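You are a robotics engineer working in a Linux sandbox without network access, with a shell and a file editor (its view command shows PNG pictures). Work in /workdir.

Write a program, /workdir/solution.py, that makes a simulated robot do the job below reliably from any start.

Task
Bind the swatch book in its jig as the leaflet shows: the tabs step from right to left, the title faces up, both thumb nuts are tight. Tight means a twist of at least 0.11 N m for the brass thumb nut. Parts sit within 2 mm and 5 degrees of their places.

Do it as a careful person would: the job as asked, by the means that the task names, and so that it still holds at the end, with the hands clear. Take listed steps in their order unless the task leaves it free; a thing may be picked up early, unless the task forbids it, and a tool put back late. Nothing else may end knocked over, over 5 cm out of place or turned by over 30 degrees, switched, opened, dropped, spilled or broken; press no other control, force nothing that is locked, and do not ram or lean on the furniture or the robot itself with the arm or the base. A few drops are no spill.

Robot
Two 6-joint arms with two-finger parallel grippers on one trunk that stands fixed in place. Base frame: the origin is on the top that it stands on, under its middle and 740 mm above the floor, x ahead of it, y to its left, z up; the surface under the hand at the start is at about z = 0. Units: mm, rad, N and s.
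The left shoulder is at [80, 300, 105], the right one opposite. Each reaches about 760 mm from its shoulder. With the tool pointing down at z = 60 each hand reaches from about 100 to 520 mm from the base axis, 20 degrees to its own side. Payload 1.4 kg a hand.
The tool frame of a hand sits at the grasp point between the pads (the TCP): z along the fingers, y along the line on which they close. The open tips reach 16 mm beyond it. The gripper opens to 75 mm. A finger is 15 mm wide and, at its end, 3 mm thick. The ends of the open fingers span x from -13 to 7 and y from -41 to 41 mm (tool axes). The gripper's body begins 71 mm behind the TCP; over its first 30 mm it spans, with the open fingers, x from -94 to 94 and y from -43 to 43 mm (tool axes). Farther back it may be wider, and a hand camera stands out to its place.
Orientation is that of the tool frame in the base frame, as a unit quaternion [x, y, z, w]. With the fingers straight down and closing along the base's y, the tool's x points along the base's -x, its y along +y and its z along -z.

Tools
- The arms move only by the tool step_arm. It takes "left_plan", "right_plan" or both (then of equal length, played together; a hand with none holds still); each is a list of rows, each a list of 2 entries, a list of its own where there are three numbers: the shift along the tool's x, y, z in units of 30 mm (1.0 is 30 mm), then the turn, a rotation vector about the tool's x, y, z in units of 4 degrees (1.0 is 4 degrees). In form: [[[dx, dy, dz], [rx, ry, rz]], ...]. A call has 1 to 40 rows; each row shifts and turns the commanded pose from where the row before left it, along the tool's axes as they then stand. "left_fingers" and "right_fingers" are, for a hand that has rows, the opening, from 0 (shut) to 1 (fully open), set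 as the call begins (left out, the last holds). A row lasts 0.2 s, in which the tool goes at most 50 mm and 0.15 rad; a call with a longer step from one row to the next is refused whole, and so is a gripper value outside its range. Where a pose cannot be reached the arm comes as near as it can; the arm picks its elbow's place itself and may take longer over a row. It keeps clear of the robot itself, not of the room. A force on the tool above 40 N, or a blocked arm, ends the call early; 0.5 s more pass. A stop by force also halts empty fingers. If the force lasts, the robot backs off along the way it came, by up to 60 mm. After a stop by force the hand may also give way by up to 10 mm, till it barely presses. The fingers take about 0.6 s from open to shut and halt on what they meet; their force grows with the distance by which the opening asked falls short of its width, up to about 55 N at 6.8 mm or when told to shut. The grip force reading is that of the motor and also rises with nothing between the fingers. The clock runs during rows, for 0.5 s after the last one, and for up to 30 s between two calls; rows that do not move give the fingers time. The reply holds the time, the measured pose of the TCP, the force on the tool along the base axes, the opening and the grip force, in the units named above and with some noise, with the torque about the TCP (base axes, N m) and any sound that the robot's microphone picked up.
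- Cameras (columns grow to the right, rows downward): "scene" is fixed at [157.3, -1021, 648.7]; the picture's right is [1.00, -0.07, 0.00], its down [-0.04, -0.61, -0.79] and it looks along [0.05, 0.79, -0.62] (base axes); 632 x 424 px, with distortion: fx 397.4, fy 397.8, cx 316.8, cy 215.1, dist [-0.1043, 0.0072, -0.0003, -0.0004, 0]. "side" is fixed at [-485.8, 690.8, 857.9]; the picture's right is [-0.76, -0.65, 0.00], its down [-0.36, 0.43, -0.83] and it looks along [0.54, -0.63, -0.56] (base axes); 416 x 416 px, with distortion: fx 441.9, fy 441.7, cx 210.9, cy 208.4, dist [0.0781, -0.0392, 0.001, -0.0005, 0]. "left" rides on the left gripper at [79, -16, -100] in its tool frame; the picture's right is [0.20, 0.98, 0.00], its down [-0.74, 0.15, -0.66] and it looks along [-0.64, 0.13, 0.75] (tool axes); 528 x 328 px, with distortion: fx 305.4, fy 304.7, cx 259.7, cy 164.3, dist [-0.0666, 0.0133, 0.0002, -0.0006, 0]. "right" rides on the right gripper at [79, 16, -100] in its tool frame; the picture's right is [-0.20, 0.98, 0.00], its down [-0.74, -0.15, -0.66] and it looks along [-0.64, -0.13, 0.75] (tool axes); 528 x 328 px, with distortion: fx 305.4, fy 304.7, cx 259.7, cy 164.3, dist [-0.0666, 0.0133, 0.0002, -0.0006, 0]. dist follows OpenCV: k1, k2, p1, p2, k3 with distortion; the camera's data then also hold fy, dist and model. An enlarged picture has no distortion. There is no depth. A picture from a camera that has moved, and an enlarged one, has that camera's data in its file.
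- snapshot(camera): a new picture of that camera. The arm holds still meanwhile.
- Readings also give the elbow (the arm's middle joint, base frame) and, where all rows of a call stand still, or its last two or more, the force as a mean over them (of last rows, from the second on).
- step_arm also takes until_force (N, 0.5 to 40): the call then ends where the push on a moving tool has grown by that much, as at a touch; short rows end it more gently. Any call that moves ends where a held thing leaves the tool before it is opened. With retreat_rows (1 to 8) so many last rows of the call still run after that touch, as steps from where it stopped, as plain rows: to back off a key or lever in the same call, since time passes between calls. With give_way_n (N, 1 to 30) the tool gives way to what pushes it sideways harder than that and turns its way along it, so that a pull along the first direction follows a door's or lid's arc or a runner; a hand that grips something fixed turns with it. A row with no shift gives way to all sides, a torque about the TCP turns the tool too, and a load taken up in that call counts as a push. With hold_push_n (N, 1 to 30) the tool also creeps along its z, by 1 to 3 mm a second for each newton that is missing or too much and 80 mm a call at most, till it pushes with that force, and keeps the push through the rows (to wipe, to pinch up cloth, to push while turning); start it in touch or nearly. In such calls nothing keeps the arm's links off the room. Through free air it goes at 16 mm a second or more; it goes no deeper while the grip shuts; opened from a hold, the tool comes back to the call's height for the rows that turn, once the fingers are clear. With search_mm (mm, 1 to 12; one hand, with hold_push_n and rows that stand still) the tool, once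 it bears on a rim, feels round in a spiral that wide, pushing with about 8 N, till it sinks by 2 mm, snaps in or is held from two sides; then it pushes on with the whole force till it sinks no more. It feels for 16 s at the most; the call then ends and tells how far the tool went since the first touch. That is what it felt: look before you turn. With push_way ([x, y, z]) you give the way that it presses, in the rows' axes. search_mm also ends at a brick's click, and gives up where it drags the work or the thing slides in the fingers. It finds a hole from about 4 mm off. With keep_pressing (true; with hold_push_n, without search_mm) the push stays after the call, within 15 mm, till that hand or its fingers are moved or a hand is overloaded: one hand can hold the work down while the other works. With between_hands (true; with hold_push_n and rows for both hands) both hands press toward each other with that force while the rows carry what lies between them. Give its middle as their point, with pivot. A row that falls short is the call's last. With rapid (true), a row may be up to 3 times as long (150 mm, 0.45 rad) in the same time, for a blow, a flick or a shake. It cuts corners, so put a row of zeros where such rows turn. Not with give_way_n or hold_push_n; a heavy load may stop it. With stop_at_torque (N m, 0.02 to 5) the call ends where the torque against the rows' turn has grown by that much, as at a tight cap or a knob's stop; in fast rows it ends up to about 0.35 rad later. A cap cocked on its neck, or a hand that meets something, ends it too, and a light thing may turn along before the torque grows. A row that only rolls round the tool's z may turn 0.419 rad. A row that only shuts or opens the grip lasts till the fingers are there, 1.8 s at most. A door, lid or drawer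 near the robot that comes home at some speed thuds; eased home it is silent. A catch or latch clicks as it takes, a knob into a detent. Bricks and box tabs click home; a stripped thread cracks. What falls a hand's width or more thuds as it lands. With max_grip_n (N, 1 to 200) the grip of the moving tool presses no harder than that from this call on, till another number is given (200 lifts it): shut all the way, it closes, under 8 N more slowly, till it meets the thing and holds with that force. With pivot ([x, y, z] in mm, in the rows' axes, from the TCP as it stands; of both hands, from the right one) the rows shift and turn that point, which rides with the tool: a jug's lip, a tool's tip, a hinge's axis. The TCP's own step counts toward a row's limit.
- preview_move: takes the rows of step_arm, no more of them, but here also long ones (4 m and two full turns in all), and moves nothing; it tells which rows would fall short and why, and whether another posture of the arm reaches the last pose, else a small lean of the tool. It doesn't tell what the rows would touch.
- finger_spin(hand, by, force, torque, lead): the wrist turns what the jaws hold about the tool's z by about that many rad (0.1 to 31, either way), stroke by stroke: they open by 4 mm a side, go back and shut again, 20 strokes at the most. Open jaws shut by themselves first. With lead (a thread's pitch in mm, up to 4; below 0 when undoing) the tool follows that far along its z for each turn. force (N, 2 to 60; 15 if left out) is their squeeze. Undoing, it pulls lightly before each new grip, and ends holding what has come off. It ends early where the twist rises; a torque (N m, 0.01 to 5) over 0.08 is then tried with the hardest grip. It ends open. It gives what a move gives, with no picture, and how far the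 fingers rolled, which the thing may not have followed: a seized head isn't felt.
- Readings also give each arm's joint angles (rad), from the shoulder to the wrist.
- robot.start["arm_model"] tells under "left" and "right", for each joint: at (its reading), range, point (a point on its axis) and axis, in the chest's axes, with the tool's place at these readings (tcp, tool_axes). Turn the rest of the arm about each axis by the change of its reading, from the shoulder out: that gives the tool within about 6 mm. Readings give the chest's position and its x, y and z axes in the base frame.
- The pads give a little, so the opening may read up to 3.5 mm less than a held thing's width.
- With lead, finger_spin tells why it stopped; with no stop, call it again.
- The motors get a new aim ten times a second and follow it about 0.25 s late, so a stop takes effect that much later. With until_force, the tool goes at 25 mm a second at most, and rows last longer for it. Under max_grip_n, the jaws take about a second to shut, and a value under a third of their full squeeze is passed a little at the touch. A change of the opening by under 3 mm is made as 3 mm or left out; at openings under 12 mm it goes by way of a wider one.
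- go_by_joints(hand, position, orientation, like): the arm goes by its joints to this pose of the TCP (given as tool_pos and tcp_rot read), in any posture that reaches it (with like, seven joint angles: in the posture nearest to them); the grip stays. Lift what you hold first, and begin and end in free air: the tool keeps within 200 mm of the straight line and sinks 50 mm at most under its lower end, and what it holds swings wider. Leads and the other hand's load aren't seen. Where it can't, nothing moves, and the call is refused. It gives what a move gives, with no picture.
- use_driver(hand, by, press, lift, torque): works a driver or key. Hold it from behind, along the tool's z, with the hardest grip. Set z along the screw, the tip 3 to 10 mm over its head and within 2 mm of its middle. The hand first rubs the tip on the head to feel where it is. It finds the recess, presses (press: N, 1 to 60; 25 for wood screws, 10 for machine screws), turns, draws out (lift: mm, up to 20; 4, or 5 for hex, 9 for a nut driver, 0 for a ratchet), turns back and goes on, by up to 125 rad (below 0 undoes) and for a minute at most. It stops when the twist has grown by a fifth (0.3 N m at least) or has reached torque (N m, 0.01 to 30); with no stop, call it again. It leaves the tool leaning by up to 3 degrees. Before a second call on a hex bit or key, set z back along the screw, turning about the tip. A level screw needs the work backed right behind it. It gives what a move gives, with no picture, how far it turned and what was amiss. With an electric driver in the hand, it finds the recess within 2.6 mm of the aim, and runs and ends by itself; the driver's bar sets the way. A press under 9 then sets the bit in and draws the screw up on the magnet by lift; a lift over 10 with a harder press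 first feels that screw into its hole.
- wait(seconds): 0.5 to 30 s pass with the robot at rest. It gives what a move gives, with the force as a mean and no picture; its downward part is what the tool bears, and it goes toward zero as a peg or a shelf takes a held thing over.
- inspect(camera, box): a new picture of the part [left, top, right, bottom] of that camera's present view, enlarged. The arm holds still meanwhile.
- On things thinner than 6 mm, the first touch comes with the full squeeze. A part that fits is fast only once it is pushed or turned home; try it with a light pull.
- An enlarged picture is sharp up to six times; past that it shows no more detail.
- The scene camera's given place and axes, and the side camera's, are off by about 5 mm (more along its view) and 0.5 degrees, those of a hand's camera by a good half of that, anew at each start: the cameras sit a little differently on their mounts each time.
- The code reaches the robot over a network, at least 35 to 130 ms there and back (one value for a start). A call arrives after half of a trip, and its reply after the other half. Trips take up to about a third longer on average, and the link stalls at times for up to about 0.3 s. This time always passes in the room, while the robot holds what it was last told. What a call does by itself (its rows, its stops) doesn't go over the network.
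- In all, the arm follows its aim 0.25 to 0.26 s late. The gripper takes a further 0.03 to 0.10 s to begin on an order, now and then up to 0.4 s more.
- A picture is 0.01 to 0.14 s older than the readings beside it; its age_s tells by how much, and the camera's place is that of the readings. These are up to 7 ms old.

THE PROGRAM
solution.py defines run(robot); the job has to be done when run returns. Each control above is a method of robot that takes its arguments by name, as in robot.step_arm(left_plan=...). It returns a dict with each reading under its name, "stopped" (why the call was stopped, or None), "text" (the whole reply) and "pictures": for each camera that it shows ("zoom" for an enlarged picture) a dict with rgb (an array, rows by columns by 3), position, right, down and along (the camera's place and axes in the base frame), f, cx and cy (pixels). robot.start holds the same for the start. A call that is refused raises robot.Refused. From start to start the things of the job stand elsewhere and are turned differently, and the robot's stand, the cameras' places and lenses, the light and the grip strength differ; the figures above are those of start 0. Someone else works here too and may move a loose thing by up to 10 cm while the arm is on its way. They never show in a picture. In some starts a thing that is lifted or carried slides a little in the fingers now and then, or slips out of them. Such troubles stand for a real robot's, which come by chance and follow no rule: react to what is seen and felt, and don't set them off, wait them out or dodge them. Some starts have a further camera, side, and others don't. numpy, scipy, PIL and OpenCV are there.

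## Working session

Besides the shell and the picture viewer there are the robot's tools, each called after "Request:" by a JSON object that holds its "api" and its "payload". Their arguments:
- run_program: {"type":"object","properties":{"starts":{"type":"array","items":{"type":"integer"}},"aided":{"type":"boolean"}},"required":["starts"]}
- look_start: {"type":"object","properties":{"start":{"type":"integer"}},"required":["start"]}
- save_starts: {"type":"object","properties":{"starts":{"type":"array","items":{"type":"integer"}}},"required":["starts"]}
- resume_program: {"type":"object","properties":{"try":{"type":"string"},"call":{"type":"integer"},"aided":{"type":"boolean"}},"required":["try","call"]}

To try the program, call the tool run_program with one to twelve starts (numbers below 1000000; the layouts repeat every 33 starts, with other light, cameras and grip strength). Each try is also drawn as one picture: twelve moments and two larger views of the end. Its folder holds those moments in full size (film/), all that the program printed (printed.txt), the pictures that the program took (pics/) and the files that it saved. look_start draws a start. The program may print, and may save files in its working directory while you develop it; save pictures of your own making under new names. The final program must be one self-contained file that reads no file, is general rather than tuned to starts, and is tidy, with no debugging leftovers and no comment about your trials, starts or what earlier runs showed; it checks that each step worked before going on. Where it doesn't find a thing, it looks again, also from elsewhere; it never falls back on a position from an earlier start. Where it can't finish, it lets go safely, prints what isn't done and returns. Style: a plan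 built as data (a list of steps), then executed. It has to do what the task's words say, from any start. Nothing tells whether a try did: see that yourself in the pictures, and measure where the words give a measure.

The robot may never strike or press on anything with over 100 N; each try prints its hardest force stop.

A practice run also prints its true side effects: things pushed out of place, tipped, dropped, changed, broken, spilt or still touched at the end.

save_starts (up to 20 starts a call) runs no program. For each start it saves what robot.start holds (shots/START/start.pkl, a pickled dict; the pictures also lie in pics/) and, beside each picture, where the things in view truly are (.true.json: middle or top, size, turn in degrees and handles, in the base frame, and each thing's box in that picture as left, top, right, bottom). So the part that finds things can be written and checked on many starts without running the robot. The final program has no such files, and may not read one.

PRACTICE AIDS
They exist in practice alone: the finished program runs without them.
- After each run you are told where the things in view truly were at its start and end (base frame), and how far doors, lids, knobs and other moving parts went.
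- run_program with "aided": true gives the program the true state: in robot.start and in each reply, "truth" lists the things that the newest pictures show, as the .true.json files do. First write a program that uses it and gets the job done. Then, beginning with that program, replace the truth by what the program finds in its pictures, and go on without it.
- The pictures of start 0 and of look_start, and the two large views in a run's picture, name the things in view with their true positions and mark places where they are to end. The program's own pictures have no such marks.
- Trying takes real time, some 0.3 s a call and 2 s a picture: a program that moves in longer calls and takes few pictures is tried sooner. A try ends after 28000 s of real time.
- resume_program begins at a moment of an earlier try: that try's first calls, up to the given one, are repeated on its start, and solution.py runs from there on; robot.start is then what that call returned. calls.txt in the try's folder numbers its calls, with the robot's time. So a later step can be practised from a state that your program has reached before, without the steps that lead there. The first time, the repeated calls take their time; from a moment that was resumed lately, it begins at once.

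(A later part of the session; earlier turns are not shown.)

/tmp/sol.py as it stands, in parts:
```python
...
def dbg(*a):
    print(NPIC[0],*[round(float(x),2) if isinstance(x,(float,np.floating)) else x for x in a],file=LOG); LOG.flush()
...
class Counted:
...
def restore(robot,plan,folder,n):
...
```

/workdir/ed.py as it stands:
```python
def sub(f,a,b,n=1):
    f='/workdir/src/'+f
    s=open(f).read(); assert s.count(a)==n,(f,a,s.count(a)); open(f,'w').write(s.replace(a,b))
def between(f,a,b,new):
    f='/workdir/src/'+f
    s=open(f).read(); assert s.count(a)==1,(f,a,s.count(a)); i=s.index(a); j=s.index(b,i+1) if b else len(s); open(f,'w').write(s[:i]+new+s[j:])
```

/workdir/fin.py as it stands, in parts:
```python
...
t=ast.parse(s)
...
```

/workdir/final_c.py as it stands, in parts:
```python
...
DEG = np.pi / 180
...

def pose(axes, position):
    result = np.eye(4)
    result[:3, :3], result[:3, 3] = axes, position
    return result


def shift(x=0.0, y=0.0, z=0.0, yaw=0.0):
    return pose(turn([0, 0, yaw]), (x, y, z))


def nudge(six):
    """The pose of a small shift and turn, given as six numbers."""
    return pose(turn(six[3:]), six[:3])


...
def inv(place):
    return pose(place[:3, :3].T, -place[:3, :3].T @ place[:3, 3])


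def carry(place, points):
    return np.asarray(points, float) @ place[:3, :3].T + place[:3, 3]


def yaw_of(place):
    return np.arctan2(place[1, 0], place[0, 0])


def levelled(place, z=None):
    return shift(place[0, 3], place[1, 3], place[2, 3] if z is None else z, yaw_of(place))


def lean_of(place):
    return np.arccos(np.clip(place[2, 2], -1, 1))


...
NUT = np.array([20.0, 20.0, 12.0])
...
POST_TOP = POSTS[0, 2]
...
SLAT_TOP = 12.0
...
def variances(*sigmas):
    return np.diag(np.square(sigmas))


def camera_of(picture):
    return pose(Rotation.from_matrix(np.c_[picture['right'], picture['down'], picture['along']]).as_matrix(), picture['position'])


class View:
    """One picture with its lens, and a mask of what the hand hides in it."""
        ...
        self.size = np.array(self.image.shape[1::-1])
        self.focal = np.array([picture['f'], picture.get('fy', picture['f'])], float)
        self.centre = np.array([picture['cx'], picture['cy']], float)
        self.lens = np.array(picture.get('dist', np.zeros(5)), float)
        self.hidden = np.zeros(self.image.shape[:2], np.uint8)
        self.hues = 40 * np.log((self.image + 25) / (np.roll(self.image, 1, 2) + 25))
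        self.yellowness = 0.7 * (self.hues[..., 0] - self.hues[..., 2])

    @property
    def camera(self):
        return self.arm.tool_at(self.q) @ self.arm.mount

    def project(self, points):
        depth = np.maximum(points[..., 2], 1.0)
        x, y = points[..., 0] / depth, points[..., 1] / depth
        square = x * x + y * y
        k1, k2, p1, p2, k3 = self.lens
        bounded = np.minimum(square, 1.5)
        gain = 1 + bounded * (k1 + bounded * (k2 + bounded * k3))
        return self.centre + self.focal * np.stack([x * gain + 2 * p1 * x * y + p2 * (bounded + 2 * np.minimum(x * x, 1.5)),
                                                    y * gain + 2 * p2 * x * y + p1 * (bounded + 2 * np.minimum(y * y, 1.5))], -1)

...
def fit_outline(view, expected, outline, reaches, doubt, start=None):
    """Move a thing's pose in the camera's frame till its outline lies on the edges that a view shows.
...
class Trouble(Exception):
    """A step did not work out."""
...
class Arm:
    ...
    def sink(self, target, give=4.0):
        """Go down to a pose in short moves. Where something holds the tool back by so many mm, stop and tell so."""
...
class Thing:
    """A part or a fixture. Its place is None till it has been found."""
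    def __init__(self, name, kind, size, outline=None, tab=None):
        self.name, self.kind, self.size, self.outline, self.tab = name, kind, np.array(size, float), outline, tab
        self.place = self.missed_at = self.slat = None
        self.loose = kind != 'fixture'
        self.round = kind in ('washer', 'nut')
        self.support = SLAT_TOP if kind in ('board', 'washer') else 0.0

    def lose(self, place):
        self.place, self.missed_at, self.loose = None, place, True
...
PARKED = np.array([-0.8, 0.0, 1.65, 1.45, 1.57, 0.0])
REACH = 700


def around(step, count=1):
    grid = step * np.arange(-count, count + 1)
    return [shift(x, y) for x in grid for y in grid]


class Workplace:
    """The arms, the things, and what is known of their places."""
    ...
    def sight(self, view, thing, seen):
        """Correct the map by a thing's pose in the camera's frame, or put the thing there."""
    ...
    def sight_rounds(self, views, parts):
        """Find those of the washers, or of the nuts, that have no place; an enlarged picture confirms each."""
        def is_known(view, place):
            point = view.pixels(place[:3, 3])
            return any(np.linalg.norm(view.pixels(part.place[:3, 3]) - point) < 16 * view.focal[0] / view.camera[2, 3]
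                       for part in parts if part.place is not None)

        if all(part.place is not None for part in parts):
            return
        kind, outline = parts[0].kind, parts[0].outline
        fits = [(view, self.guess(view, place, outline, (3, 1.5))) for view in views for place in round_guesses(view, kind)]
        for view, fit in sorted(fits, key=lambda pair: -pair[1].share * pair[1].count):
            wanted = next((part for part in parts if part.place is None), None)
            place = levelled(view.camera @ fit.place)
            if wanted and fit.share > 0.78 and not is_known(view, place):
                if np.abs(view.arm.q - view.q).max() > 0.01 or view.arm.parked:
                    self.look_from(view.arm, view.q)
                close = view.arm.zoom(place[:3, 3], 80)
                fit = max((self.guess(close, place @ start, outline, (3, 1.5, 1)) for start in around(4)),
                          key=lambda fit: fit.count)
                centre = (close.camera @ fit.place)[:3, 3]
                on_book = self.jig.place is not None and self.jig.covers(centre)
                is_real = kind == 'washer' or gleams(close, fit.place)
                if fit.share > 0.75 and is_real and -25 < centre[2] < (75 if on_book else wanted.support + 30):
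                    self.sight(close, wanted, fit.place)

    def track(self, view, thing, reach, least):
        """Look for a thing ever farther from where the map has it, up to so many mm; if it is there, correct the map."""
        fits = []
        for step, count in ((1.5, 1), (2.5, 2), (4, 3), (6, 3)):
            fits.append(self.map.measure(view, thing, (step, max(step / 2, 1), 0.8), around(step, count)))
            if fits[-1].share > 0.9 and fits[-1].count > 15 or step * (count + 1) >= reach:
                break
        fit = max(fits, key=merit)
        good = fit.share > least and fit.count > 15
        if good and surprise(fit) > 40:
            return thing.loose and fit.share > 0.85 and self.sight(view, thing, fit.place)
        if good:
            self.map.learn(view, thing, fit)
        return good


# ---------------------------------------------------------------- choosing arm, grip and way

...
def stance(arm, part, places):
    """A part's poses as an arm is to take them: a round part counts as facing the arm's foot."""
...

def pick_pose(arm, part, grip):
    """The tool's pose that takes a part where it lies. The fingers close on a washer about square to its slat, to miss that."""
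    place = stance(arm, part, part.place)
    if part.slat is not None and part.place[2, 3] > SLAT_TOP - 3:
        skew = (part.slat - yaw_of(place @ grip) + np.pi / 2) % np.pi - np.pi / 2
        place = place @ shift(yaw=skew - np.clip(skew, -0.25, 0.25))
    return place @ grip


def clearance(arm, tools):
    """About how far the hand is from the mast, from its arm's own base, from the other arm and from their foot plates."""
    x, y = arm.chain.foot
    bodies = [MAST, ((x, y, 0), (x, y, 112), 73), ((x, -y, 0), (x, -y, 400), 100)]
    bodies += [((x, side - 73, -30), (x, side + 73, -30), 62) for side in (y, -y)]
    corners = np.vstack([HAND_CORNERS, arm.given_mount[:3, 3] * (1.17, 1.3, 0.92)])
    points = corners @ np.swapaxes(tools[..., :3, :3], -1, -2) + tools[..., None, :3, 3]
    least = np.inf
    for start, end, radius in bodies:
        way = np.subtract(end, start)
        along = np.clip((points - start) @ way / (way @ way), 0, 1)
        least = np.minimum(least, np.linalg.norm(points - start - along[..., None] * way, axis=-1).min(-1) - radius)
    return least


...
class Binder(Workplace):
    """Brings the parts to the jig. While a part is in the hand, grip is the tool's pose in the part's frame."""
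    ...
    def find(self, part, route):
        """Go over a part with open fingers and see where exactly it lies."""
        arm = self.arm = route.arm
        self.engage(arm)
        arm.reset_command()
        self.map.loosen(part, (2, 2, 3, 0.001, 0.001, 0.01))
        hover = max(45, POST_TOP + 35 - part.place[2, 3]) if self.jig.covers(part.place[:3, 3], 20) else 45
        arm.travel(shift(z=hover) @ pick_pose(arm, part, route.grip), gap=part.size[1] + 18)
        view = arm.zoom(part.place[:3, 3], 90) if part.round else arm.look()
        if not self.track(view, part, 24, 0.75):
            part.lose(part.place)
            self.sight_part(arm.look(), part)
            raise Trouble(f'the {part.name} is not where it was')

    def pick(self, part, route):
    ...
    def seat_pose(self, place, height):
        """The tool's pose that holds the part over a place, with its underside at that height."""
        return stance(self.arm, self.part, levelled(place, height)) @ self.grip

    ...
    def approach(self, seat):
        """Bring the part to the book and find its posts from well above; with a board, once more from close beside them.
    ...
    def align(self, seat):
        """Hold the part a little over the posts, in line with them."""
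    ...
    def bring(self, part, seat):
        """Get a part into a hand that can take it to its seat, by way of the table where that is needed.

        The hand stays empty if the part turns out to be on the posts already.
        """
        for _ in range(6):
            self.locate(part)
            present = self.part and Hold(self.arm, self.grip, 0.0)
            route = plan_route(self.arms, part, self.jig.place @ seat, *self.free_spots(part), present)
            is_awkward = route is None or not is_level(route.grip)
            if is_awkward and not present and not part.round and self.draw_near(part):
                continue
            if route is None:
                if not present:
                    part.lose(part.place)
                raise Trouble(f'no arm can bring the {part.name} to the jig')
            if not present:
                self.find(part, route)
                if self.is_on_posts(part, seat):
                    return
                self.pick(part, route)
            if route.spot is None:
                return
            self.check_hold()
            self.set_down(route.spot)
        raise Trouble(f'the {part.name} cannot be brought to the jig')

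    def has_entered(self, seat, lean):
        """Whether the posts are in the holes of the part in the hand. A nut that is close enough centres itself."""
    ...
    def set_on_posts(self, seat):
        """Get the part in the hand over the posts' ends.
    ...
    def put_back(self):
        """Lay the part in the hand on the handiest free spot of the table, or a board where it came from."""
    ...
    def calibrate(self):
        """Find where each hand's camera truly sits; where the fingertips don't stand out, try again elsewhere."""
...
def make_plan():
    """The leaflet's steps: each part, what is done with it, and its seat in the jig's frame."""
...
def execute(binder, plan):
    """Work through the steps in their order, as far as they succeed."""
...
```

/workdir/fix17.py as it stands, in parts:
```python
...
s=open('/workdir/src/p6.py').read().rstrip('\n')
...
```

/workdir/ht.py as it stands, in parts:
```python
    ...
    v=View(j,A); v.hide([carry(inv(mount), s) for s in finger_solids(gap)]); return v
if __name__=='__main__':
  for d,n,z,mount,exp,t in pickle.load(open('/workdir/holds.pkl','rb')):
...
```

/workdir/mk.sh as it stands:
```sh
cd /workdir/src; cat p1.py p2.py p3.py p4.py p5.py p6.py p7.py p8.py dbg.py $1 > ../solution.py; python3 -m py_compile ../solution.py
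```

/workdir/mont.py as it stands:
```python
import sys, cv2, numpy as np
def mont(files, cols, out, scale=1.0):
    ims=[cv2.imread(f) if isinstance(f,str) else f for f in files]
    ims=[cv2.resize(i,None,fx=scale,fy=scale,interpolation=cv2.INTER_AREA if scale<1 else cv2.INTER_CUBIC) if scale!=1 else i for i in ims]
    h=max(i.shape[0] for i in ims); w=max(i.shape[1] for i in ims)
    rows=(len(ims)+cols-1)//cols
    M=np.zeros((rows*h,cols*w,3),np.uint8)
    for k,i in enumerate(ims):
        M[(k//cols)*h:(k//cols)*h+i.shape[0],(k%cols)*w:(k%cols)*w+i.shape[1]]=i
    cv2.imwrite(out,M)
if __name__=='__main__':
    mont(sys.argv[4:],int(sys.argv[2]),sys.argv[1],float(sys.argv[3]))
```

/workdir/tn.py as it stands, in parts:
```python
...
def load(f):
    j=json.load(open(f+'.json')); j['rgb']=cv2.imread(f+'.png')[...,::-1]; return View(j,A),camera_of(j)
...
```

View /workdir/v/m.png

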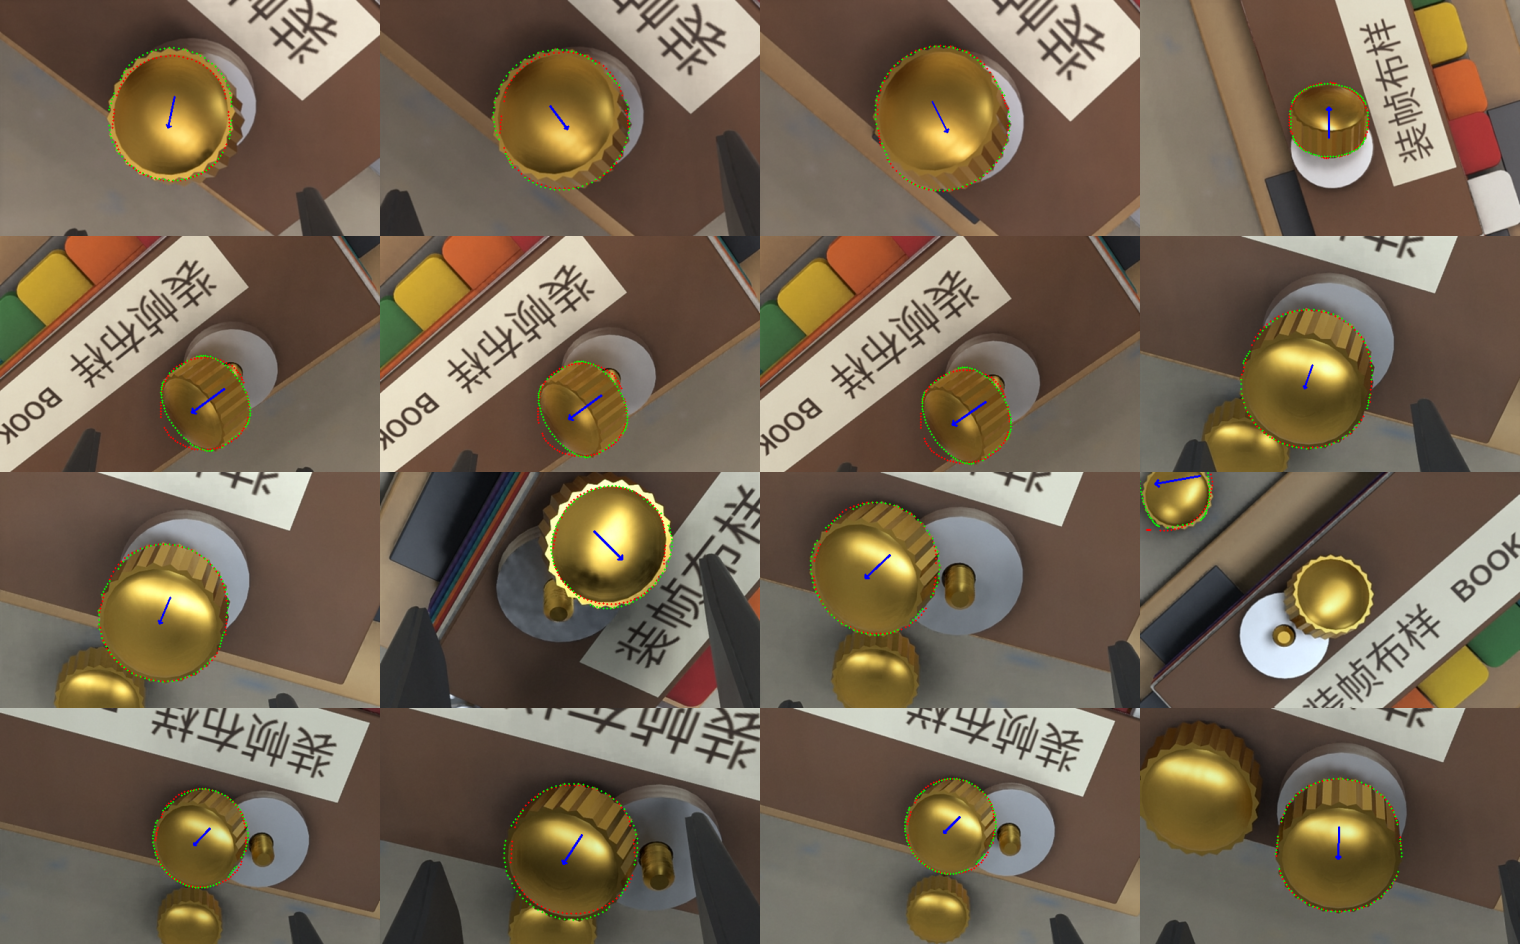

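```bash
cd /workdir; cat > fix19.py <<'E'
from ed import *
sub('p4.py',"""        self.support = SLAT_TOP if kind in ('board', 'washer') else 0.0
""","""        self.support = SLAT_TOP if kind in ('board', 'washer') else 0.0
        self.middle = shift(z=self.size[2] / 2)
""")
sub('p4.py',"""    @property
    def corners(self):""","""    @property
    def leans(self):
        return self.kind == 'nut' and lean_of(self.place) > 0.2

    @property
    def corners(self):""")
sub('p5.py',"""REACH = 700
""","""REACH = 700
LEANS = [shift(yaw=way) @ nudge([0, 0, 0, lean, 0, 0]) for lean in (0.4, 0.8) for way in np.arange(0, 360, 45) * DEG]
""")
sub('p5.py',"""                    self.sight(close, wanted, fit.place)

""","""                    self.sight(close, wanted, fit.place)
                if wanted.place is None and kind == 'nut' and is_real and on_book:
                    self.sight_leaning(close, wanted, close.camera @ fit.place)

    def sight_leaning(self, view, nut, place):
        \"\"\"If a view shows a nut leaning about a place rather than upright, put it on the map so; tell if it does.\"\"\"
        def best(places, slack):
            return max((fit_outline(view, start @ inv(nut.middle), nut.outline, (4, 2, 1), variances(6, 6, 6, slack, slack, 0.01))
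                        for start in places), key=merit)

        upright = best([inv(view.camera) @ levelled(place @ nut.middle) @ start for start in around(4, 2)], 0.03)
        leaning = best([upright.place @ nut.middle @ lean for lean in LEANS], 0.2)
        place = view.camera @ leaning.place
        leans = leaning.share > 0.82 and leaning.count > max(50, upright.count + 8) and 0.3 < lean_of(place) < 1
        if leans:
            self.map.put(nut, place, (3, 3, 3, 0.1, 0.1, 0.01))
        return leans

""")
between('p6.py','def pick_pose(arm, part, grip):','def clearance(','''def pick_pose(arm, part, grip):
    """The tool's pose that takes a part where it lies.

    The fingers close about square to the way that a nut leans, and to the slat under a washer, to miss that.
    """
    place = stance(arm, part, part.place @ part.middle) @ inv(part.middle)
    if part.leans or part.slat is not None and part.place[2, 3] > SLAT_TOP - 3:
        way = np.arctan2(part.place[1, 2], part.place[0, 2]) if part.leans else part.slat
        skew = (way - yaw_of(place @ grip) + np.pi / 2) % np.pi - np.pi / 2
        place = place @ shift(yaw=skew - np.clip(skew, -0.25, 0.25))
    return place @ grip


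''')
sub('p7.py',"""        if not self.track(view, part, 24, 0.75):
""","""        if part.kind == 'nut' and not part.leans and self.sight_leaning(view, part, part.place):
            raise Trouble(f'the {part.name} has tipped')
        if not self.track(view, part, 24, 0.75):
""")
sub('p7.py',"""                self.pick(part, route)
            if route.spot is None:""","""                self.pick(part, route)
                if part.leans:
                    self.put_back()
                    continue
            if route.spot is None:""")
sub('p7.py',"""        The hand stays empty if the part turns out to be on the posts already.
""","""        A nut that leans is first left on the table, where it falls upright. The hand stays empty if the part turns
        out to be on the posts already.
""")
E
python3 fix19.py && python3 fin.py && cp solution.py /tmp/sol2.py; cp final_c.py solution.py
cat > tn2.py <<'E'
import sys,json,cv2,numpy as np,glob,os,pickle
sys.path[:0]=['/tmp','/workdir']
import sol2; from sol2 import *
from multiprocessing import Pool
np.set_printoptions(precision=2,suppress=True,linewidth=200)
class A: q=None; mount=np.eye(4)
class M:
    def put(s,t,p,_): t.place=p
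def one(f):
    j=json.load(open(f[:-4]+'.json'))
    if not 850<j['f']<1350 or j['position'][2]>260: return
    j['rgb']=cv2.imread(f)[...,::-1]; cam=camera_of(j); a=A(); a.tool_at=lambda q:cam; v=View(j,a)
    y=cv2.morphologyEx((v.yellowness>np.median(v.yellowness)+12).astype(np.uint8),cv2.MORPH_CLOSE,np.ones((25,25)))
    d=cv2.distanceTransform(np.pad(y,1),cv2.DIST_L2,5); d[:,:150]=d[:,380:]=0; r,c=np.unravel_index(d.argmax(),d.shape)
    if not 38<d.max()<75: return
    z=10*v.focal[0]/58.7; p=carry(cam,np.r_[((c,r)-v.centre)/v.focal*z,z])-(0,0,6.5)
    got=[]
    def mx(*a,**k):
        r=max(*a,**k)
        if isinstance(r,Fit): got.append(r)
        return r
    sol2.max=mx
    W=A(); W.map=M(); nut=Thing('n','nut',NUT,nut_outline); r=Workplace.sight_leaning(W,v,nut,shift(*p))
    return f,r,got[0].count,got[1].count,lean_of(cam@got[1].place)
if __name__=='__main__':
    fs=[f for r in ('050','051','053','054') for f in glob.glob(f'runs/{r}_*/pics/*_zoom.png') if int(os.path.basename(f).split('_')[0])>480]
    R=[r for r in Pool(2).map(one,sorted(fs),20) if r]
    print(len(R), np.percentile([r[2] for r in R],[5,10,25,50]))
    for r in R:
        if r[1] or r[2]<74: print(r[0][5:],r[1],r[2],r[3],'%.2f'%r[4])
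E
time python3 tn2.py
```

```text
undefined []
unused ['JOINTS', '_'] ['run']
washer_outline {'eye'}
1791 lines; longest 132 3 []
253 [14. 15. 16. 26.]
050_start123/pics/532_zoom.png False 23 34 0.79
050_start123/pics/591_zoom.png False 17 37 1.22
050_start123/pics/623_zoom.png False 15 27 1.17
050_start123/pics/625_zoom.png False 17 18 0.68
050_start123/pics/839_zoom.png False 39 39 0.26
050_start124/pics/502_zoom.png False 16 33 1.25
050_start124/pics/528_zoom.png False 16 17 0.40
050_start125/pics/485_zoom.png False 20 28 1.12
050_start125/pics/564_zoom.png False 16 34 1.16
050_start125/pics/594_zoom.png False 15 23 1.11
050_start125/pics/596_zoom.png False 17 24 1.14
050_start125/pics/598_zoom.png False 16 24 1.12
050_start125/pics/600_zoom.png False 17 24 1.11
050_start125/pics/603_zoom.png False 16 25 1.17
050_start125/pics/836_zoom.png False 52 71 0.09
050_start127/pics/518_zoom.png False 26 32 0.04
050_start127/pics/571_zoom.png False 20 29 0.72
050_start127/pics/622_zoom.png False 16 30 1.16
050_start127/pics/659_zoom.png False 16 27 0.68
050_start128/pics/495_zoom.png False 29 28 0.09
050_start128/pics/690_zoom.png False 20 39 1.15
050_start128/pics/717_zoom.png False 12 40 0.83
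050_start128/pics/771_zoom.png True 50 70 0.37
050_start128/pics/969_zoom.png False 45 67 0.37
050_start129/pics/570_zoom.png False 17 30 1.14
050_start129/pics/593_zoom.png False 45 46 0.65
050_start129/pics/598_zoom.png False 17 21 0.91
050_start131/pics/533_zoom.png False 17 31 1.20
050_start140/pics/552_zoom.png False 17 33 1.26
050_start140/pics/554_zoom.png False 17 35 1.28
050_start151/pics/515_zoom.png False 16 31 1.19
050_start151/pics/623_zoom.png False 16 20 0.32
050_start163/pics/606_zoom.png False 17 20 0.25
050_start163/pics/608_zoom.png False 17 21 0.29
050_start163/pics/610_zoom.png False 15 20 0.33
050_start163/pics/643_zoom.png False 18 18 0.36
050_start163/pics/689_zoom.png False 35 50 0.34
050_start185/pics/514_zoom.png False 15 18 1.04
050_start185/pics/572_zoom.png False 24 27 0.73
050_start185/pics/696_zoom.png False 16 27 1.22
050_start192/pics/485_zoom.png False 27 35 1.04
050_start192/pics/540_zoom.png False 28 38 0.93
050_start192/pics/599_zoom.png False 17 36 1.24
050_start192/pics/601_zoom.png False 17 33 1.18
050_start192/pics/637_zoom.png False 16 32 1.26
050_start192/pics/639_zoom.png False 17 31 1.21
050_start192/pics/685_zoom.png False 51 57 0.26
051_start132/pics/523_zoom.png False 15 30 1.15
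051_start132/pics/556_zoom.png False 16 21 1.07
051_start133/pics/515_zoom.png False 25 33 0.81
051_start133/pics/605_zoom.png False 14 23 1.15
051_start133/pics/608_zoom.png False 22 28 0.42
051_start133/pics/610_zoom.png False 19 28 0.71
051_start133/pics/668_zoom.png False 48 60 0.29
051_start133/pics/673_zoom.png False 46 64 0.28
051_start133/pics/678_zoom.png False 47 63 0.30
051_start133/pics/689_zoom.png False 48 66 0.28
051_start133/pics/847_zoom.png False 45 56 0.32
051_start133/pics/854_zoom.png False 45 63 0.32
051_start135/pics/492_zoom.png False 22 36 0.90
051_start135/pics/560_zoom.png False 22 33 0.70
051_start135/pics/617_zoom.png False 17 34 1.14
051_start135/pics/647_zoom.png False 14 23 1.21
051_start135/pics/649_zoom.png False 17 21 0.55
051_start135/pics/651_zoom.png False 17 23 0.62
051_start139/pics/521_zoom.png False 17 31 1.12
051_start139/pics/523_zoom.png False 16 33 1.22
051_start139/pics/554_zoom.png False 17 22 0.64
051_start139/pics/556_zoom.png False 17 19 0.45
051_start139/pics/562_zoom.png False 13 29 0.82
051_start141/pics/529_zoom.png False 27 34 0.87
051_start141/pics/593_zoom.png False 16 34 1.25
051_start141/pics/595_zoom.png False 17 29 1.14
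051_start141/pics/597_zoom.png False 17 31 1.27
051_start141/pics/634_zoom.png False 15 23 0.98
051_start141/pics/636_zoom.png False 13 24 1.03
051_start141/pics/638_zoom.png False 14 22 0.86
051_start144/pics/486_zoom.png False 24 30 0.89
051_start144/pics/546_zoom.png False 29 32 0.72
051_start144/pics/609_zoom.png False 14 20 1.28
051_start144/pics/646_zoom.png False 16 19 0.78
051_start144/pics/648_zoom.png False 16 26 1.20
051_start151/pics/544_zoom.png False 16 33 1.16
051_start151/pics/546_zoom.png False 16 34 1.16
051_start151/pics/576_zoom.png False 15 27 1.21
051_start153/pics/546_zoom.png False 21 34 0.53
051_start153/pics/605_zoom.png False 17 36 1.28
051_start153/pics/607_zoom.png False 16 36 1.22
051_start153/pics/638_zoom.png False 13 33 0.70
051_start153/pics/640_zoom.png False 15 23 0.34
051_start153/pics/642_zoom.png False 16 25 0.44
051_start154/pics/544_zoom.png False 16 34 1.16
051_start154/pics/546_zoom.png False 15 27 1.22
051_start154/pics/602_zoom.png False 18 20 0.91
051_start154/pics/604_zoom.png False 17 20 0.65
051_start154/pics/606_zoom.png False 17 19 0.54
051_start155/pics/514_zoom.png False 17 37 1.14
051_start155/pics/554_zoom.png False 16 19 0.56
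051_start184/pics/561_zoom.png False 15 36 1.26
051_start184/pics/609_zoom.png False 71 70 0.11
051_start184/pics/797_zoom.png False 60 67 0.10
053_start251/pics/513_zoom.png False 26 41 0.97
053_start251/pics/746_zoom.png False 16 20 0.54
053_start251/pics/748_zoom.png False 15 21 0.24
053_start251/pics/751_zoom.png False 16 21 0.21
053_start317/pics/571_zoom.png False 16 19 0.81
053_start350/pics/588_zoom.png False 15 23 1.19
053_start383/pics/526_zoom.png False 19 23 1.50
053_start383/pics/571_zoom.png False 14 20 0.30
053_start383/pics/573_zoom.png False 16 23 1.19
054_start156/pics/517_zoom.png False 18 21 1.03
054_start156/pics/575_zoom.png False 15 29 1.16
054_start156/pics/612_zoom.png False 17 21 0.45
054_start156/pics/695_zoom.png True 47 76 0.76
054_start156/pics/706_zoom.png True 48 77 0.76
054_start156/pics/717_zoom.png True 44 76 0.76
054_start156/pics/728_zoom.png True 43 79 0.76
054_start156/pics/740_zoom.png True 41 81 0.76
054_start156/pics/752_zoom.png True 41 81 0.76
054_start156/pics/764_zoom.png True 42 82 0.76
054_start156/pics/777_zoom.png True 44 82 0.75
054_start157/pics/507_zoom.png False 16 33 1.15
054_start157/pics/536_zoom.png False 16 18 0.36
054_start157/pics/538_zoom.png False 16 22 0.32
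054_start158/pics/511_zoom.png False 15 27 1.14
054_start158/pics/513_zoom.png False 17 28 1.13
054_start158/pics/541_zoom.png False 16 20 0.67
054_start160/pics/533_zoom.png False 20 24 0.48
054_start160/pics/590_zoom.png False 18 25 1.06
054_start160/pics/651_zoom.png False 15 22 0.70
054_start161/pics/569_zoom.png False 15 30 1.20
054_start161/pics/597_zoom.png False 9 36 1.04
054_start161/pics/599_zoom.png False 9 36 1.03
054_start162/pics/483_zoom.png False 18 22 0.52
054_start162/pics/557_zoom.png False 18 31 1.13
054_start162/pics/586_zoom.png False 17 25 1.15
054_start162/pics/687_zoom.png False 35 40 0.44
054_start162/pics/697_zoom.png True 51 81 0.38
054_start162/pics/706_zoom.png True 55 82 0.40
054_start162/pics/713_zoom.png True 50 78 0.32
054_start162/pics/722_zoom.png True 54 83 0.40
054_start162/pics/740_zoom.png True 48 81 0.36
054_start162/pics/914_zoom.png False 44 47 0.19
054_start164/pics/528_zoom.png False 16 32 1.23
054_start164/pics/531_zoom.png False 18 34 1.12
054_start164/pics/563_zoom.png False 17 31 1.18
054_start167/pics/486_zoom.png False 24 32 0.94
054_start167/pics/519_zoom.png False 19 43 0.98
054_start167/pics/573_zoom.png False 28 33 0.80
054_start167/pics/621_zoom.png False 18 38 1.17
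054_start167/pics/623_zoom.png False 19 36 1.18
054_start167/pics/657_zoom.png False 13 23 0.73
054_start167/pics/659_zoom.png False 15 23 0.63
054_start170/pics/517_zoom.png False 14 20 1.29
054_start170/pics/519_zoom.png False 15 29 1.21
054_start170/pics/548_zoom.png False 17 34 1.24
054_start196/pics/543_zoom.png False 14 32 1.23
054_start196/pics/573_zoom.png False 14 31 1.20
054_start196/pics/575_zoom.png False 15 34 1.18
054_start196/pics/623_zoom.png False 42 67 0.34
054_start225/pics/525_zoom.png False 28 37 0.84
054_start225/pics/582_zoom.png False 18 36 1.17
054_start225/pics/611_zoom.png False 14 34 1.18
054_start225/pics/655_zoom.png False 55 58 0.14
054_start416/pics/535_zoom.png False 15 23 1.13
054_start416/pics/537_zoom.png False 15 19 0.50
real	0m47.157s
user	1m16.949s
sys	0m8.633s
```

```bash
cd /workdir/runs; python3 ../mont.py ../v/m.png 4 0.6 050_start128/pics/771_zoom.png 050_start128/pics/969_zoom.png 051_start133/pics/673_zoom.png 054_start196/pics/623_zoom.png 051_start184/pics/797_zoom.png 050_start125/pics/836_zoom.png 054_start225/pics/655_zoom.png 054_start196/pics/575_zoom.png
```

```text
(no output)
```

View /workdir/v/m.png

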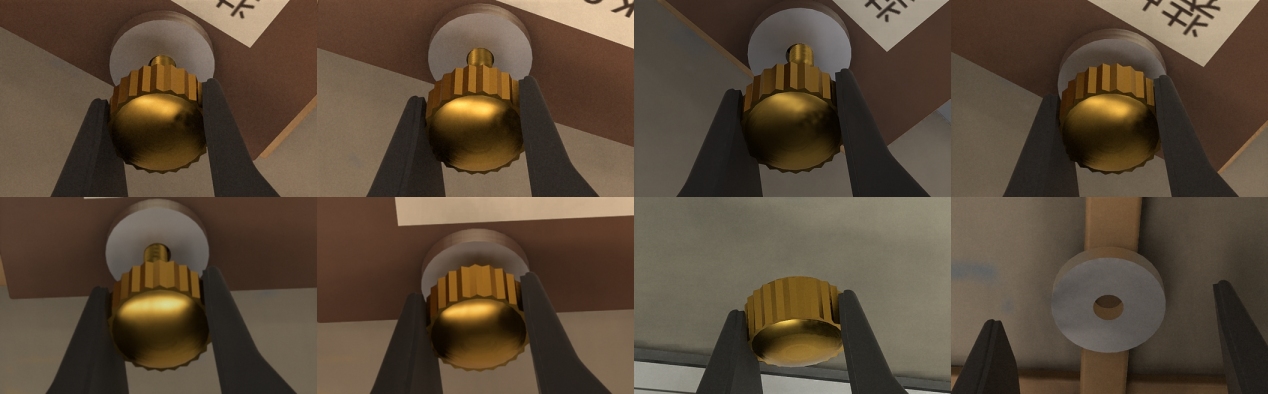

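```bash
cd /workdir; cat > src/e31.py <<'E'
def run(robot):
    robot = Counted(robot); pickle.dump(robot.start, open('start.pkl', 'wb'))
    plan = make_plan(); W = Binder(robot, [step.part for step in plan]); W.calibrate()
    execute(W, plan[:13])
E
sh mk.sh e31.py
```

```text
(no output)
```

Request:
{"api": "run_program", "payload": {"starts": [156,162]}}

```text
start 156: the program ran to its end; ended at 1488 s after 766 calls; force stops 0; side effects: none; picture: runs/055_start156/film.png
truly, at the start (base frame, mm): black swatch board middle [271.0, -270.0, 14.0], turned -172.0 degrees; purple swatch board middle [245.0, 325.0, 14.0], turned 172.0 degrees; blue swatch board middle [443.0, -179.0, 14.0], turned 7.0 degrees; teal swatch board middle [422.0, 289.0, 14.0], turned -7.0 degrees; green swatch board middle [263.0, -185.0, 14.0], turned -174.0 degrees; yellow swatch board middle [257.0, 411.0, 14.0], turned 174.0 degrees; orange swatch board middle [451.0, -264.0, 14.0], turned 4.0 degrees; red swatch board middle [231.0, 228.0, 14.0], turned -10.0 degrees; white swatch board middle [281.0, -368.0, 14.0], turned 5.0 degrees; brown front cover middle [434.0, 380.0, 14.0], turned -10.0 degrees; silver washer middle [361.0, 216.0, 14.0], turned -98.0 degrees; silver washer middle [410.0, -349.0, 14.0], turned -84.0 degrees; brass thumb nut middle [392.0, -12.0, 6.0], turned -145.0 degrees; brass thumb nut middle [351.0, -70.0, 6.0], turned 162.0 degrees; slatted rest middle [333.0, 307.0, 6.0], turned -98.0 degrees; slatted rest middle [361.0, -267.0, 6.0], turned -84.0 degrees
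truly, at the end (base frame, mm): black swatch board middle [264.0, -21.0, 12.0], turned -90.0 degrees; purple swatch board middle [264.0, -21.0, 15.0], turned -90.0 degrees; blue swatch board middle [264.0, -19.0, 18.0], turned -90.0 degrees; teal swatch board middle [264.0, -19.0, 21.0], turned -90.0 degrees; green swatch board middle [265.0, -19.0, 24.0], turned -90.0 degrees; yellow swatch board middle [264.0, -20.0, 27.0], turned -91.0 degrees; orange swatch board middle [264.0, -20.0, 30.0], turned -90.0 degrees; red swatch board middle [264.0, -21.0, 33.0], turned -90.0 degrees; white swatch board middle [265.0, -20.0, 36.0], turned -90.0 degrees; brown front cover middle [271.0, -20.0, 39.0], turned -90.0 degrees; silver washer middle [280.0, -60.0, 43.0], turned -71.0 degrees; silver washer middle [281.0, 20.0, 43.0], turned 39.0 degrees; brass thumb nut middle [392.0, -12.0, 6.0], turned -145.0 degrees; brass thumb nut middle [280.0, 20.0, 51.0], turned 170.0 degrees; slatted rest middle [333.0, 307.0, 6.0], turned -98.0 degrees; slatted rest middle [361.0, -267.0, 6.0], turned -84.0 degrees
The book is bound.

start 162: the program ran to its end; ended at 1459 s after 757 calls; force stops 0; side effects: none; picture: runs/055_start162/film.png
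truly, at the start (base frame, mm): black swatch board middle [186.0, -513.0, 14.0], turned 161.0 degrees; purple swatch board middle [260.0, 113.0, 14.0], turned 179.0 degrees; blue swatch board middle [381.0, -508.0, 14.0], turned -20.0 degrees; teal swatch board middle [440.0, 100.0, 14.0], turned 0.0 degrees; green swatch board middle [217.0, -433.0, 14.0], turned 159.0 degrees; yellow swatch board middle [261.0, 199.0, 14.0], turned -179.0 degrees; orange swatch board middle [350.0, -589.0, 14.0], turned -23.0 degrees; red swatch board middle [259.0, 15.0, 14.0], turned -3.0 degrees; white swatch board middle [151.0, -605.0, 14.0], turned -22.0 degrees; brown front cover middle [441.0, 192.0, 14.0], turned -3.0 degrees; silver washer middle [390.0, 20.0, 14.0], turned -91.0 degrees; silver washer middle [275.0, -646.0, 14.0], turned -111.0 degrees; brass thumb nut middle [327.0, -186.0, 6.0], turned -106.0 degrees; brass thumb nut middle [481.0, -257.0, 6.0], turned -108.0 degrees; back cover middle [264.0, -220.0, 30.0], turned -90.0 degrees; slatted rest middle [350.0, 106.0, 6.0], turned -91.0 degrees
truly, at the end (base frame, mm): black swatch board middle [264.0, -219.0, 12.0], turned -90.0 degrees; purple swatch board middle [264.0, -219.0, 15.0], turned -90.0 degrees; blue swatch board middle [265.0, -219.0, 18.0], turned -90.0 degrees; teal swatch board middle [265.0, -220.0, 21.0], turned -90.0 degrees; green swatch board middle [265.0, -219.0, 24.0], turned -90.0 degrees; yellow swatch board middle [264.0, -219.0, 27.0], turned -90.0 degrees; orange swatch board middle [264.0, -220.0, 30.0], turned -90.0 degrees; red swatch board middle [264.0, -219.0, 33.0], turned -90.0 degrees; white swatch board middle [264.0, -219.0, 36.0], turned -90.0 degrees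; brown front cover middle [271.0, -219.0, 39.0], turned -90.0 degrees; silver washer middle [280.0, -260.0, 43.0], turned -156.0 degrees; silver washer middle [280.0, -179.0, 43.0], turned 14.0 degrees; brass thumb nut middle [327.0, -186.0, 6.0], turned -106.0 degrees; brass thumb nut middle [280.0, -180.0, 51.0], turned -97.0 degrees; slatted rest middle [268.0, -551.0, 6.0], turned -111.0 degrees; green furniture middle [220.0, 675.0, 6.0], turned -2.0 degrees
The book is bound.
```

```bash
cd /workdir; for s in 156 162; do n=$(grep -n "CK first nut" runs/055_start$s/log.txt | head -1 | cut -d: -f1); sed -n "$n,\$p" runs/055_start$s/log.txt | awk 'NR==1{print} /lookout/{p=1} p{print} /seated/{exit}' | cut -c1-150; done
cat > src/e32.py <<'E'
def run(robot):
    def when(c): return max(a['reply']['time_s'] for a in pickle.load(open('/workdir/runs/%s/ck_%s.pkl'%(c[0],c[1]),'rb'))['arms'])
    c=min((l.split() for l in open('/workdir/resume.txt')),key=lambda c:abs(when(c)-robot.start['time_s']))
    plan=make_plan(); W=restore(robot,plan,c[0],int(c[1]))
    offs=np.array(c[2:],float).reshape(-1,2).tolist()
    def bad(seat):
        if not offs: return Binder.set_on_posts(W,seat)
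        o=offs.pop(0); dbg('OFFSET',o); W.approach(seat); aim=seat@shift(*o); W.align(aim)
        W.arm.sink(W.seat_pose(W.posts.place@aim,POST_TOP-7)); dbg('ENTERED',W.has_entered(seat,1))
    W.set_on_posts=bad
    execute(W,plan[12:13])
E
sh mk.sh e32.py
```

```text
138 CK first nut call 590 t 1092.8
140   lookout [48  4] [ 7.18  9.12 34.93  8.64] 18.85
140   hold [-0.22  0.01 -0.18  0.09  0.22 -0.  ] 1.00 43 18.6
140   track top of the stack [ 2.56  1.11  1.11  0.03 -0.1  -0.21] 0.88 92 s4 sd [2.03 2.07 0.98] [0.3  0.25 0.36] 3 True
141   track top of the stack [-0.46  0.14 -0.1   0.02  0.12  0.04] 1.00 40 s0 sd [1.15 1.13 1.13] [0.41 0.26 0.51] 1 True
142   track posts [-0.31  0.16 -0.01  0.01  0.01 -0.02] 1.00 32 s0 sd [0.85 0.8  0.65] [0.47 0.5  0.59] 1 True
143   settle [0.2 0.3] 63.04 [0.62 1.97 1.42 1.48 1.81 1.57]
143   hold [-0.23  0.08 -0.29  0.02 -0.22 -0.  ] 0.91 40 18.6
143   track top of the stack [-0.54 -0.74  0.13 -0.07  0.13 -0.02] 0.93 71 s1 sd [1.06 1.03 1.01] [0.29 0.27 0.45] 1 True
144   seen [ 0.97 -0.17] 62.59
144   settle [0.95 0.7 ] 62.34 [0.64 1.97 1.53 1.53 1.81 1.56]
144   settle [-0.38  0.25] 60.83 [0.62 1.97 1.53 1.54 1.83 1.62]
144   hold [-0.17  0.   -0.18  0.08  0.43  0.  ] 0.91 41 18.6
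144   track top of the stack [ 0.09 -0.1   0.17 -0.06  0.05 -0.02] 0.94 72 s0 sd [0.56 0.54 0.6 ] [0.26 0.26 0.39] 1 True
145   seen [-0.1  -0.02] 60.63
145      sink 10.13 [-0.5   0.37  8.84] 0 [6.2, 6.8, 2.3]
145      sink 3.54 [-0.66  0.17  4.81] 1.28 [5.2, 5.9, 1.1]
145      sink 1.92 [-0.65  0.27  4.69] 4.04 [6.6, 7.1, 3.1]
145      sink 1.88 [-0.75  0.13  4.59] 6.75 [6.5, 8.2, 4.1]
145      sink 1.84 [-0.73  0.08  4.47] 9.39 [5.2, 6.7, 5.9]
145   hold [ 0.2  -0.12  0.36  0.26 -0.27 -0.  ] 0.98 42 18.6
145   track top of the stack [ 0.34 -0.71 -0.08 -0.12 -0.04  0.05] 0.92 73 s1 sd [0.72 0.69 0.68] [0.27 0.27 0.37] 1 True
146   on posts [-0.03  0.21] 49.63 1.34 [5.2, 6.7, 5.9]
146   track first nut [ 1.86  0.06  0.37  0.12 -0.11  0.05] 0.96 81 s1 sd [1.97 2.01 1.32] [0.15 0.16 0.35] 1 True
147   seated [ 1.24 -0.    0.25  0.12 -0.07  0.09]
143 CK first nut call 585 t 1073.5
146   lookout [24 12] [15.2  17.47 16.16 27.09] 3.5
146   hold [ 0.07 -0.05  0.06  0.12 -0.34  0.  ] 0.84 36 18.6
147   track top of the stack [ 0.07 -1.64  0.21 -0.3   0.25 -0.76] 0.92 96 s2 sd [2.48 2.83 1.31] [0.12 0.23 0.23] 1 True
148   track top of the stack [-0.15 -0.08  0.28 -0.06  0.3   0.18] 0.96 48 s2 sd [1.08 1.14 1.07] [0.26 0.31 0.52] 1 True
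149   track posts [-0.99  0.23  0.1   0.06 -0.02  0.2 ] 1.00 32 s2 sd [0.75 0.81 0.61] [0.31 0.52 0.58] 1 True
150   settle [-0.25 -0.75] 58.83 [0.94 1.75 1.53 1.79 1.75 1.37]
150   hold [-0.11  0.07 -0.14 -0.08  0.07  0.  ] 0.86 37 18.6
150   track top of the stack [ 0.53 -0.28 -1.14 -0.07  0.02 -0.06] 0.97 114 s4 sd [0.72 0.81 0.71] [0.08 0.18 0.15] 1 True
151   seen [-0.45 -0.52] 59.38
151   settle [0.73 0.52] 58.89 [0.93 1.75 1.51 1.71 1.74 1.37]
151   settle [-1.34 -0.64] 59.81 [0.9  1.77 1.5  1.78 1.71 1.32]
151   settle [ 0.5  -0.09] 59.44 [0.93 1.78 1.48 1.75 1.73 1.35]
151   hold [-0.05  0.01 -0.06 -0.04  0.11 -0.  ] 0.91 39 18.6
151   track top of the stack [ 0.28 -0.09 -0.09 -0.01 -0.06 -0.06] 0.97 115 s1 sd [0.42 0.52 0.34] [0.07 0.16 0.14] 1 True
152   seen [ 0.18 -0.03] 59.14
152      sink 8.64 [0.27 0.17 9.53] 0.89 [-0.6, -1.3, 1.9]
152      sink 3.81 [0.76 0.5  4.79] 1.87 [0.7, -0.2, 2.3]
152      sink 1.92 [0.55 0.52 4.59] 4.54 [2.4, 1.3, 7.6]
152   hold [ 0.19 -0.1   0.26  0.29  0.26 -0.  ] 0.98 42 18.6
152   track top of the stack [-0.77  0.3   0.17 -0.06  0.15 -0.14] 0.94 111 s7 sd [0.48 0.57 0.37] [0.08 0.15 0.14] 1 True
153   on posts [-0.4   0.43] 49.11 0.5 [2.4, 1.3, 7.6]
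153   track first nut [ 0.85 -0.63  1.59  0.23 -0.08 -0.01] 0.90 76 s2 sd [1.9  1.96 1.15] [0.09 0.2  0.34] 2 True
154   seated [ 0.65 -0.54  1.24  0.17 -0.11 -0.01]
```

```bash
cd /workdir; printf "055_start156 590 1.9 -1.3 -2.3 0\n055_start162 585 2.2 0.5 0 -2.4\n" > resume.txt
```

```text
(no output)
```

Request:
{"api": "resume_program", "payload": {"try": "055_start156", "call": 590}}

```text
start 156: the program ran to its end; ended at 1487 s after 175 calls; force stops 0; side effects: none; picture: runs/056_start156/film.png
truly, at the start (base frame, mm): black swatch board middle [271.0, -270.0, 14.0], turned -172.0 degrees; purple swatch board middle [245.0, 325.0, 14.0], turned 172.0 degrees; blue swatch board middle [443.0, -179.0, 14.0], turned 7.0 degrees; teal swatch board middle [422.0, 289.0, 14.0], turned -7.0 degrees; green swatch board middle [263.0, -185.0, 14.0], turned -174.0 degrees; yellow swatch board middle [257.0, 411.0, 14.0], turned 174.0 degrees; orange swatch board middle [451.0, -264.0, 14.0], turned 4.0 degrees; red swatch board middle [231.0, 228.0, 14.0], turned -10.0 degrees; white swatch board middle [281.0, -368.0, 14.0], turned 5.0 degrees; brown front cover middle [434.0, 380.0, 14.0], turned -10.0 degrees; silver washer middle [361.0, 216.0, 14.0], turned -98.0 degrees; silver washer middle [410.0, -349.0, 14.0], turned -84.0 degrees; brass thumb nut middle [392.0, -12.0, 6.0], turned -145.0 degrees; brass thumb nut middle [351.0, -70.0, 6.0], turned 162.0 degrees; slatted rest middle [333.0, 307.0, 6.0], turned -98.0 degrees; slatted rest middle [361.0, -267.0, 6.0], turned -84.0 degrees
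truly, at the end (base frame, mm): black swatch board middle [265.0, -20.0, 12.0], turned -90.0 degrees; purple swatch board middle [265.0, -20.0, 15.0], turned -90.0 degrees; teal swatch board middle [264.0, -20.0, 21.0], turned -90.0 degrees; green swatch board middle [264.0, -20.0, 24.0], turned -90.0 degrees; yellow swatch board middle [264.0, -20.0, 27.0], turned -90.0 degrees; orange swatch board middle [264.0, -20.0, 30.0], turned -90.0 degrees; red swatch board middle [265.0, -20.0, 33.0], turned -91.0 degrees; white swatch board middle [265.0, -20.0, 36.0], turned -90.0 degrees; brown front cover middle [271.0, -20.0, 39.0], turned -90.0 degrees; silver washer middle [280.0, -60.0, 43.0], turned -77.0 degrees; silver washer middle [280.0, 20.0, 43.0], turned 35.0 degrees; brass thumb nut middle [392.0, -12.0, 6.0], turned -145.0 degrees; brass thumb nut middle [280.0, 20.0, 51.0], turned 169.0 degrees; slatted rest middle [333.0, 307.0, 6.0], turned -98.0 degrees; slatted rest middle [361.0, -267.0, 6.0], turned -84.0 degrees
The book is bound.
```

Request:
{"api": "resume_program", "payload": {"try": "055_start162", "call": 585}}

```text
start 162: the program ran to its end; ended at 1348 s after 183 calls; force stops 0; side effects: none; picture: runs/057_start162/film.png
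truly, at the start (base frame, mm): black swatch board middle [186.0, -513.0, 14.0], turned 161.0 degrees; purple swatch board middle [260.0, 113.0, 14.0], turned 179.0 degrees; blue swatch board middle [381.0, -508.0, 14.0], turned -20.0 degrees; teal swatch board middle [440.0, 100.0, 14.0], turned 0.0 degrees; green swatch board middle [217.0, -433.0, 14.0], turned 159.0 degrees; yellow swatch board middle [261.0, 199.0, 14.0], turned -179.0 degrees; orange swatch board middle [350.0, -589.0, 14.0], turned -23.0 degrees; red swatch board middle [259.0, 15.0, 14.0], turned -3.0 degrees; white swatch board middle [151.0, -605.0, 14.0], turned -22.0 degrees; brown front cover middle [441.0, 192.0, 14.0], turned -3.0 degrees; silver washer middle [390.0, 20.0, 14.0], turned -91.0 degrees; silver washer middle [275.0, -646.0, 14.0], turned -111.0 degrees; brass thumb nut middle [327.0, -186.0, 6.0], turned -106.0 degrees; brass thumb nut middle [481.0, -257.0, 6.0], turned -108.0 degrees; back cover middle [264.0, -220.0, 30.0], turned -90.0 degrees; slatted rest middle [350.0, 106.0, 6.0], turned -91.0 degrees
truly, at the end (base frame, mm): black swatch board middle [264.0, -221.0, 12.0], turned -90.0 degrees; purple swatch board middle [263.0, -221.0, 15.0], turned -90.0 degrees; blue swatch board middle [264.0, -220.0, 18.0], turned -90.0 degrees; teal swatch board middle [264.0, -221.0, 21.0], turned -90.0 degrees; green swatch board middle [264.0, -221.0, 24.0], turned -90.0 degrees; yellow swatch board middle [263.0, -221.0, 27.0], turned -90.0 degrees; orange swatch board middle [264.0, -221.0, 30.0], turned -90.0 degrees; red swatch board middle [264.0, -220.0, 33.0], turned -90.0 degrees; white swatch board middle [264.0, -221.0, 36.0], turned -90.0 degrees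; brown front cover middle [270.0, -221.0, 39.0], turned -90.0 degrees; silver washer middle [280.0, -261.0, 42.0], turned -155.0 degrees; silver washer middle [280.0, -181.0, 42.0], turned 14.0 degrees; brass thumb nut middle [382.0, -363.0, 6.0], turned -146.0 degrees; brass thumb nut middle [285.0, -186.0, 55.0], turned -101.0 degrees; slatted rest middle [268.0, -551.0, 6.0], turned -111.0 degrees; green furniture middle [220.0, 675.0, 6.0], turned -2.0 degrees
first nut, attempt 1: the first nut does not show on the posts
first nut, attempt 2: the first nut is not where it was
first nut, attempt 3: the first nut is not where it was
first nut, attempt 4: the posts are not clear to see
first nut, attempt 5: the posts are not clear to see
first nut, attempt 6: the posts are not clear to see
first nut, attempt 7: the posts are not clear to see
first nut, attempt 8: the posts are not clear to see
first nut, attempt 9: the posts are not clear to see
first nut, attempt 10: the posts are not clear to see
Not done: first nut
```

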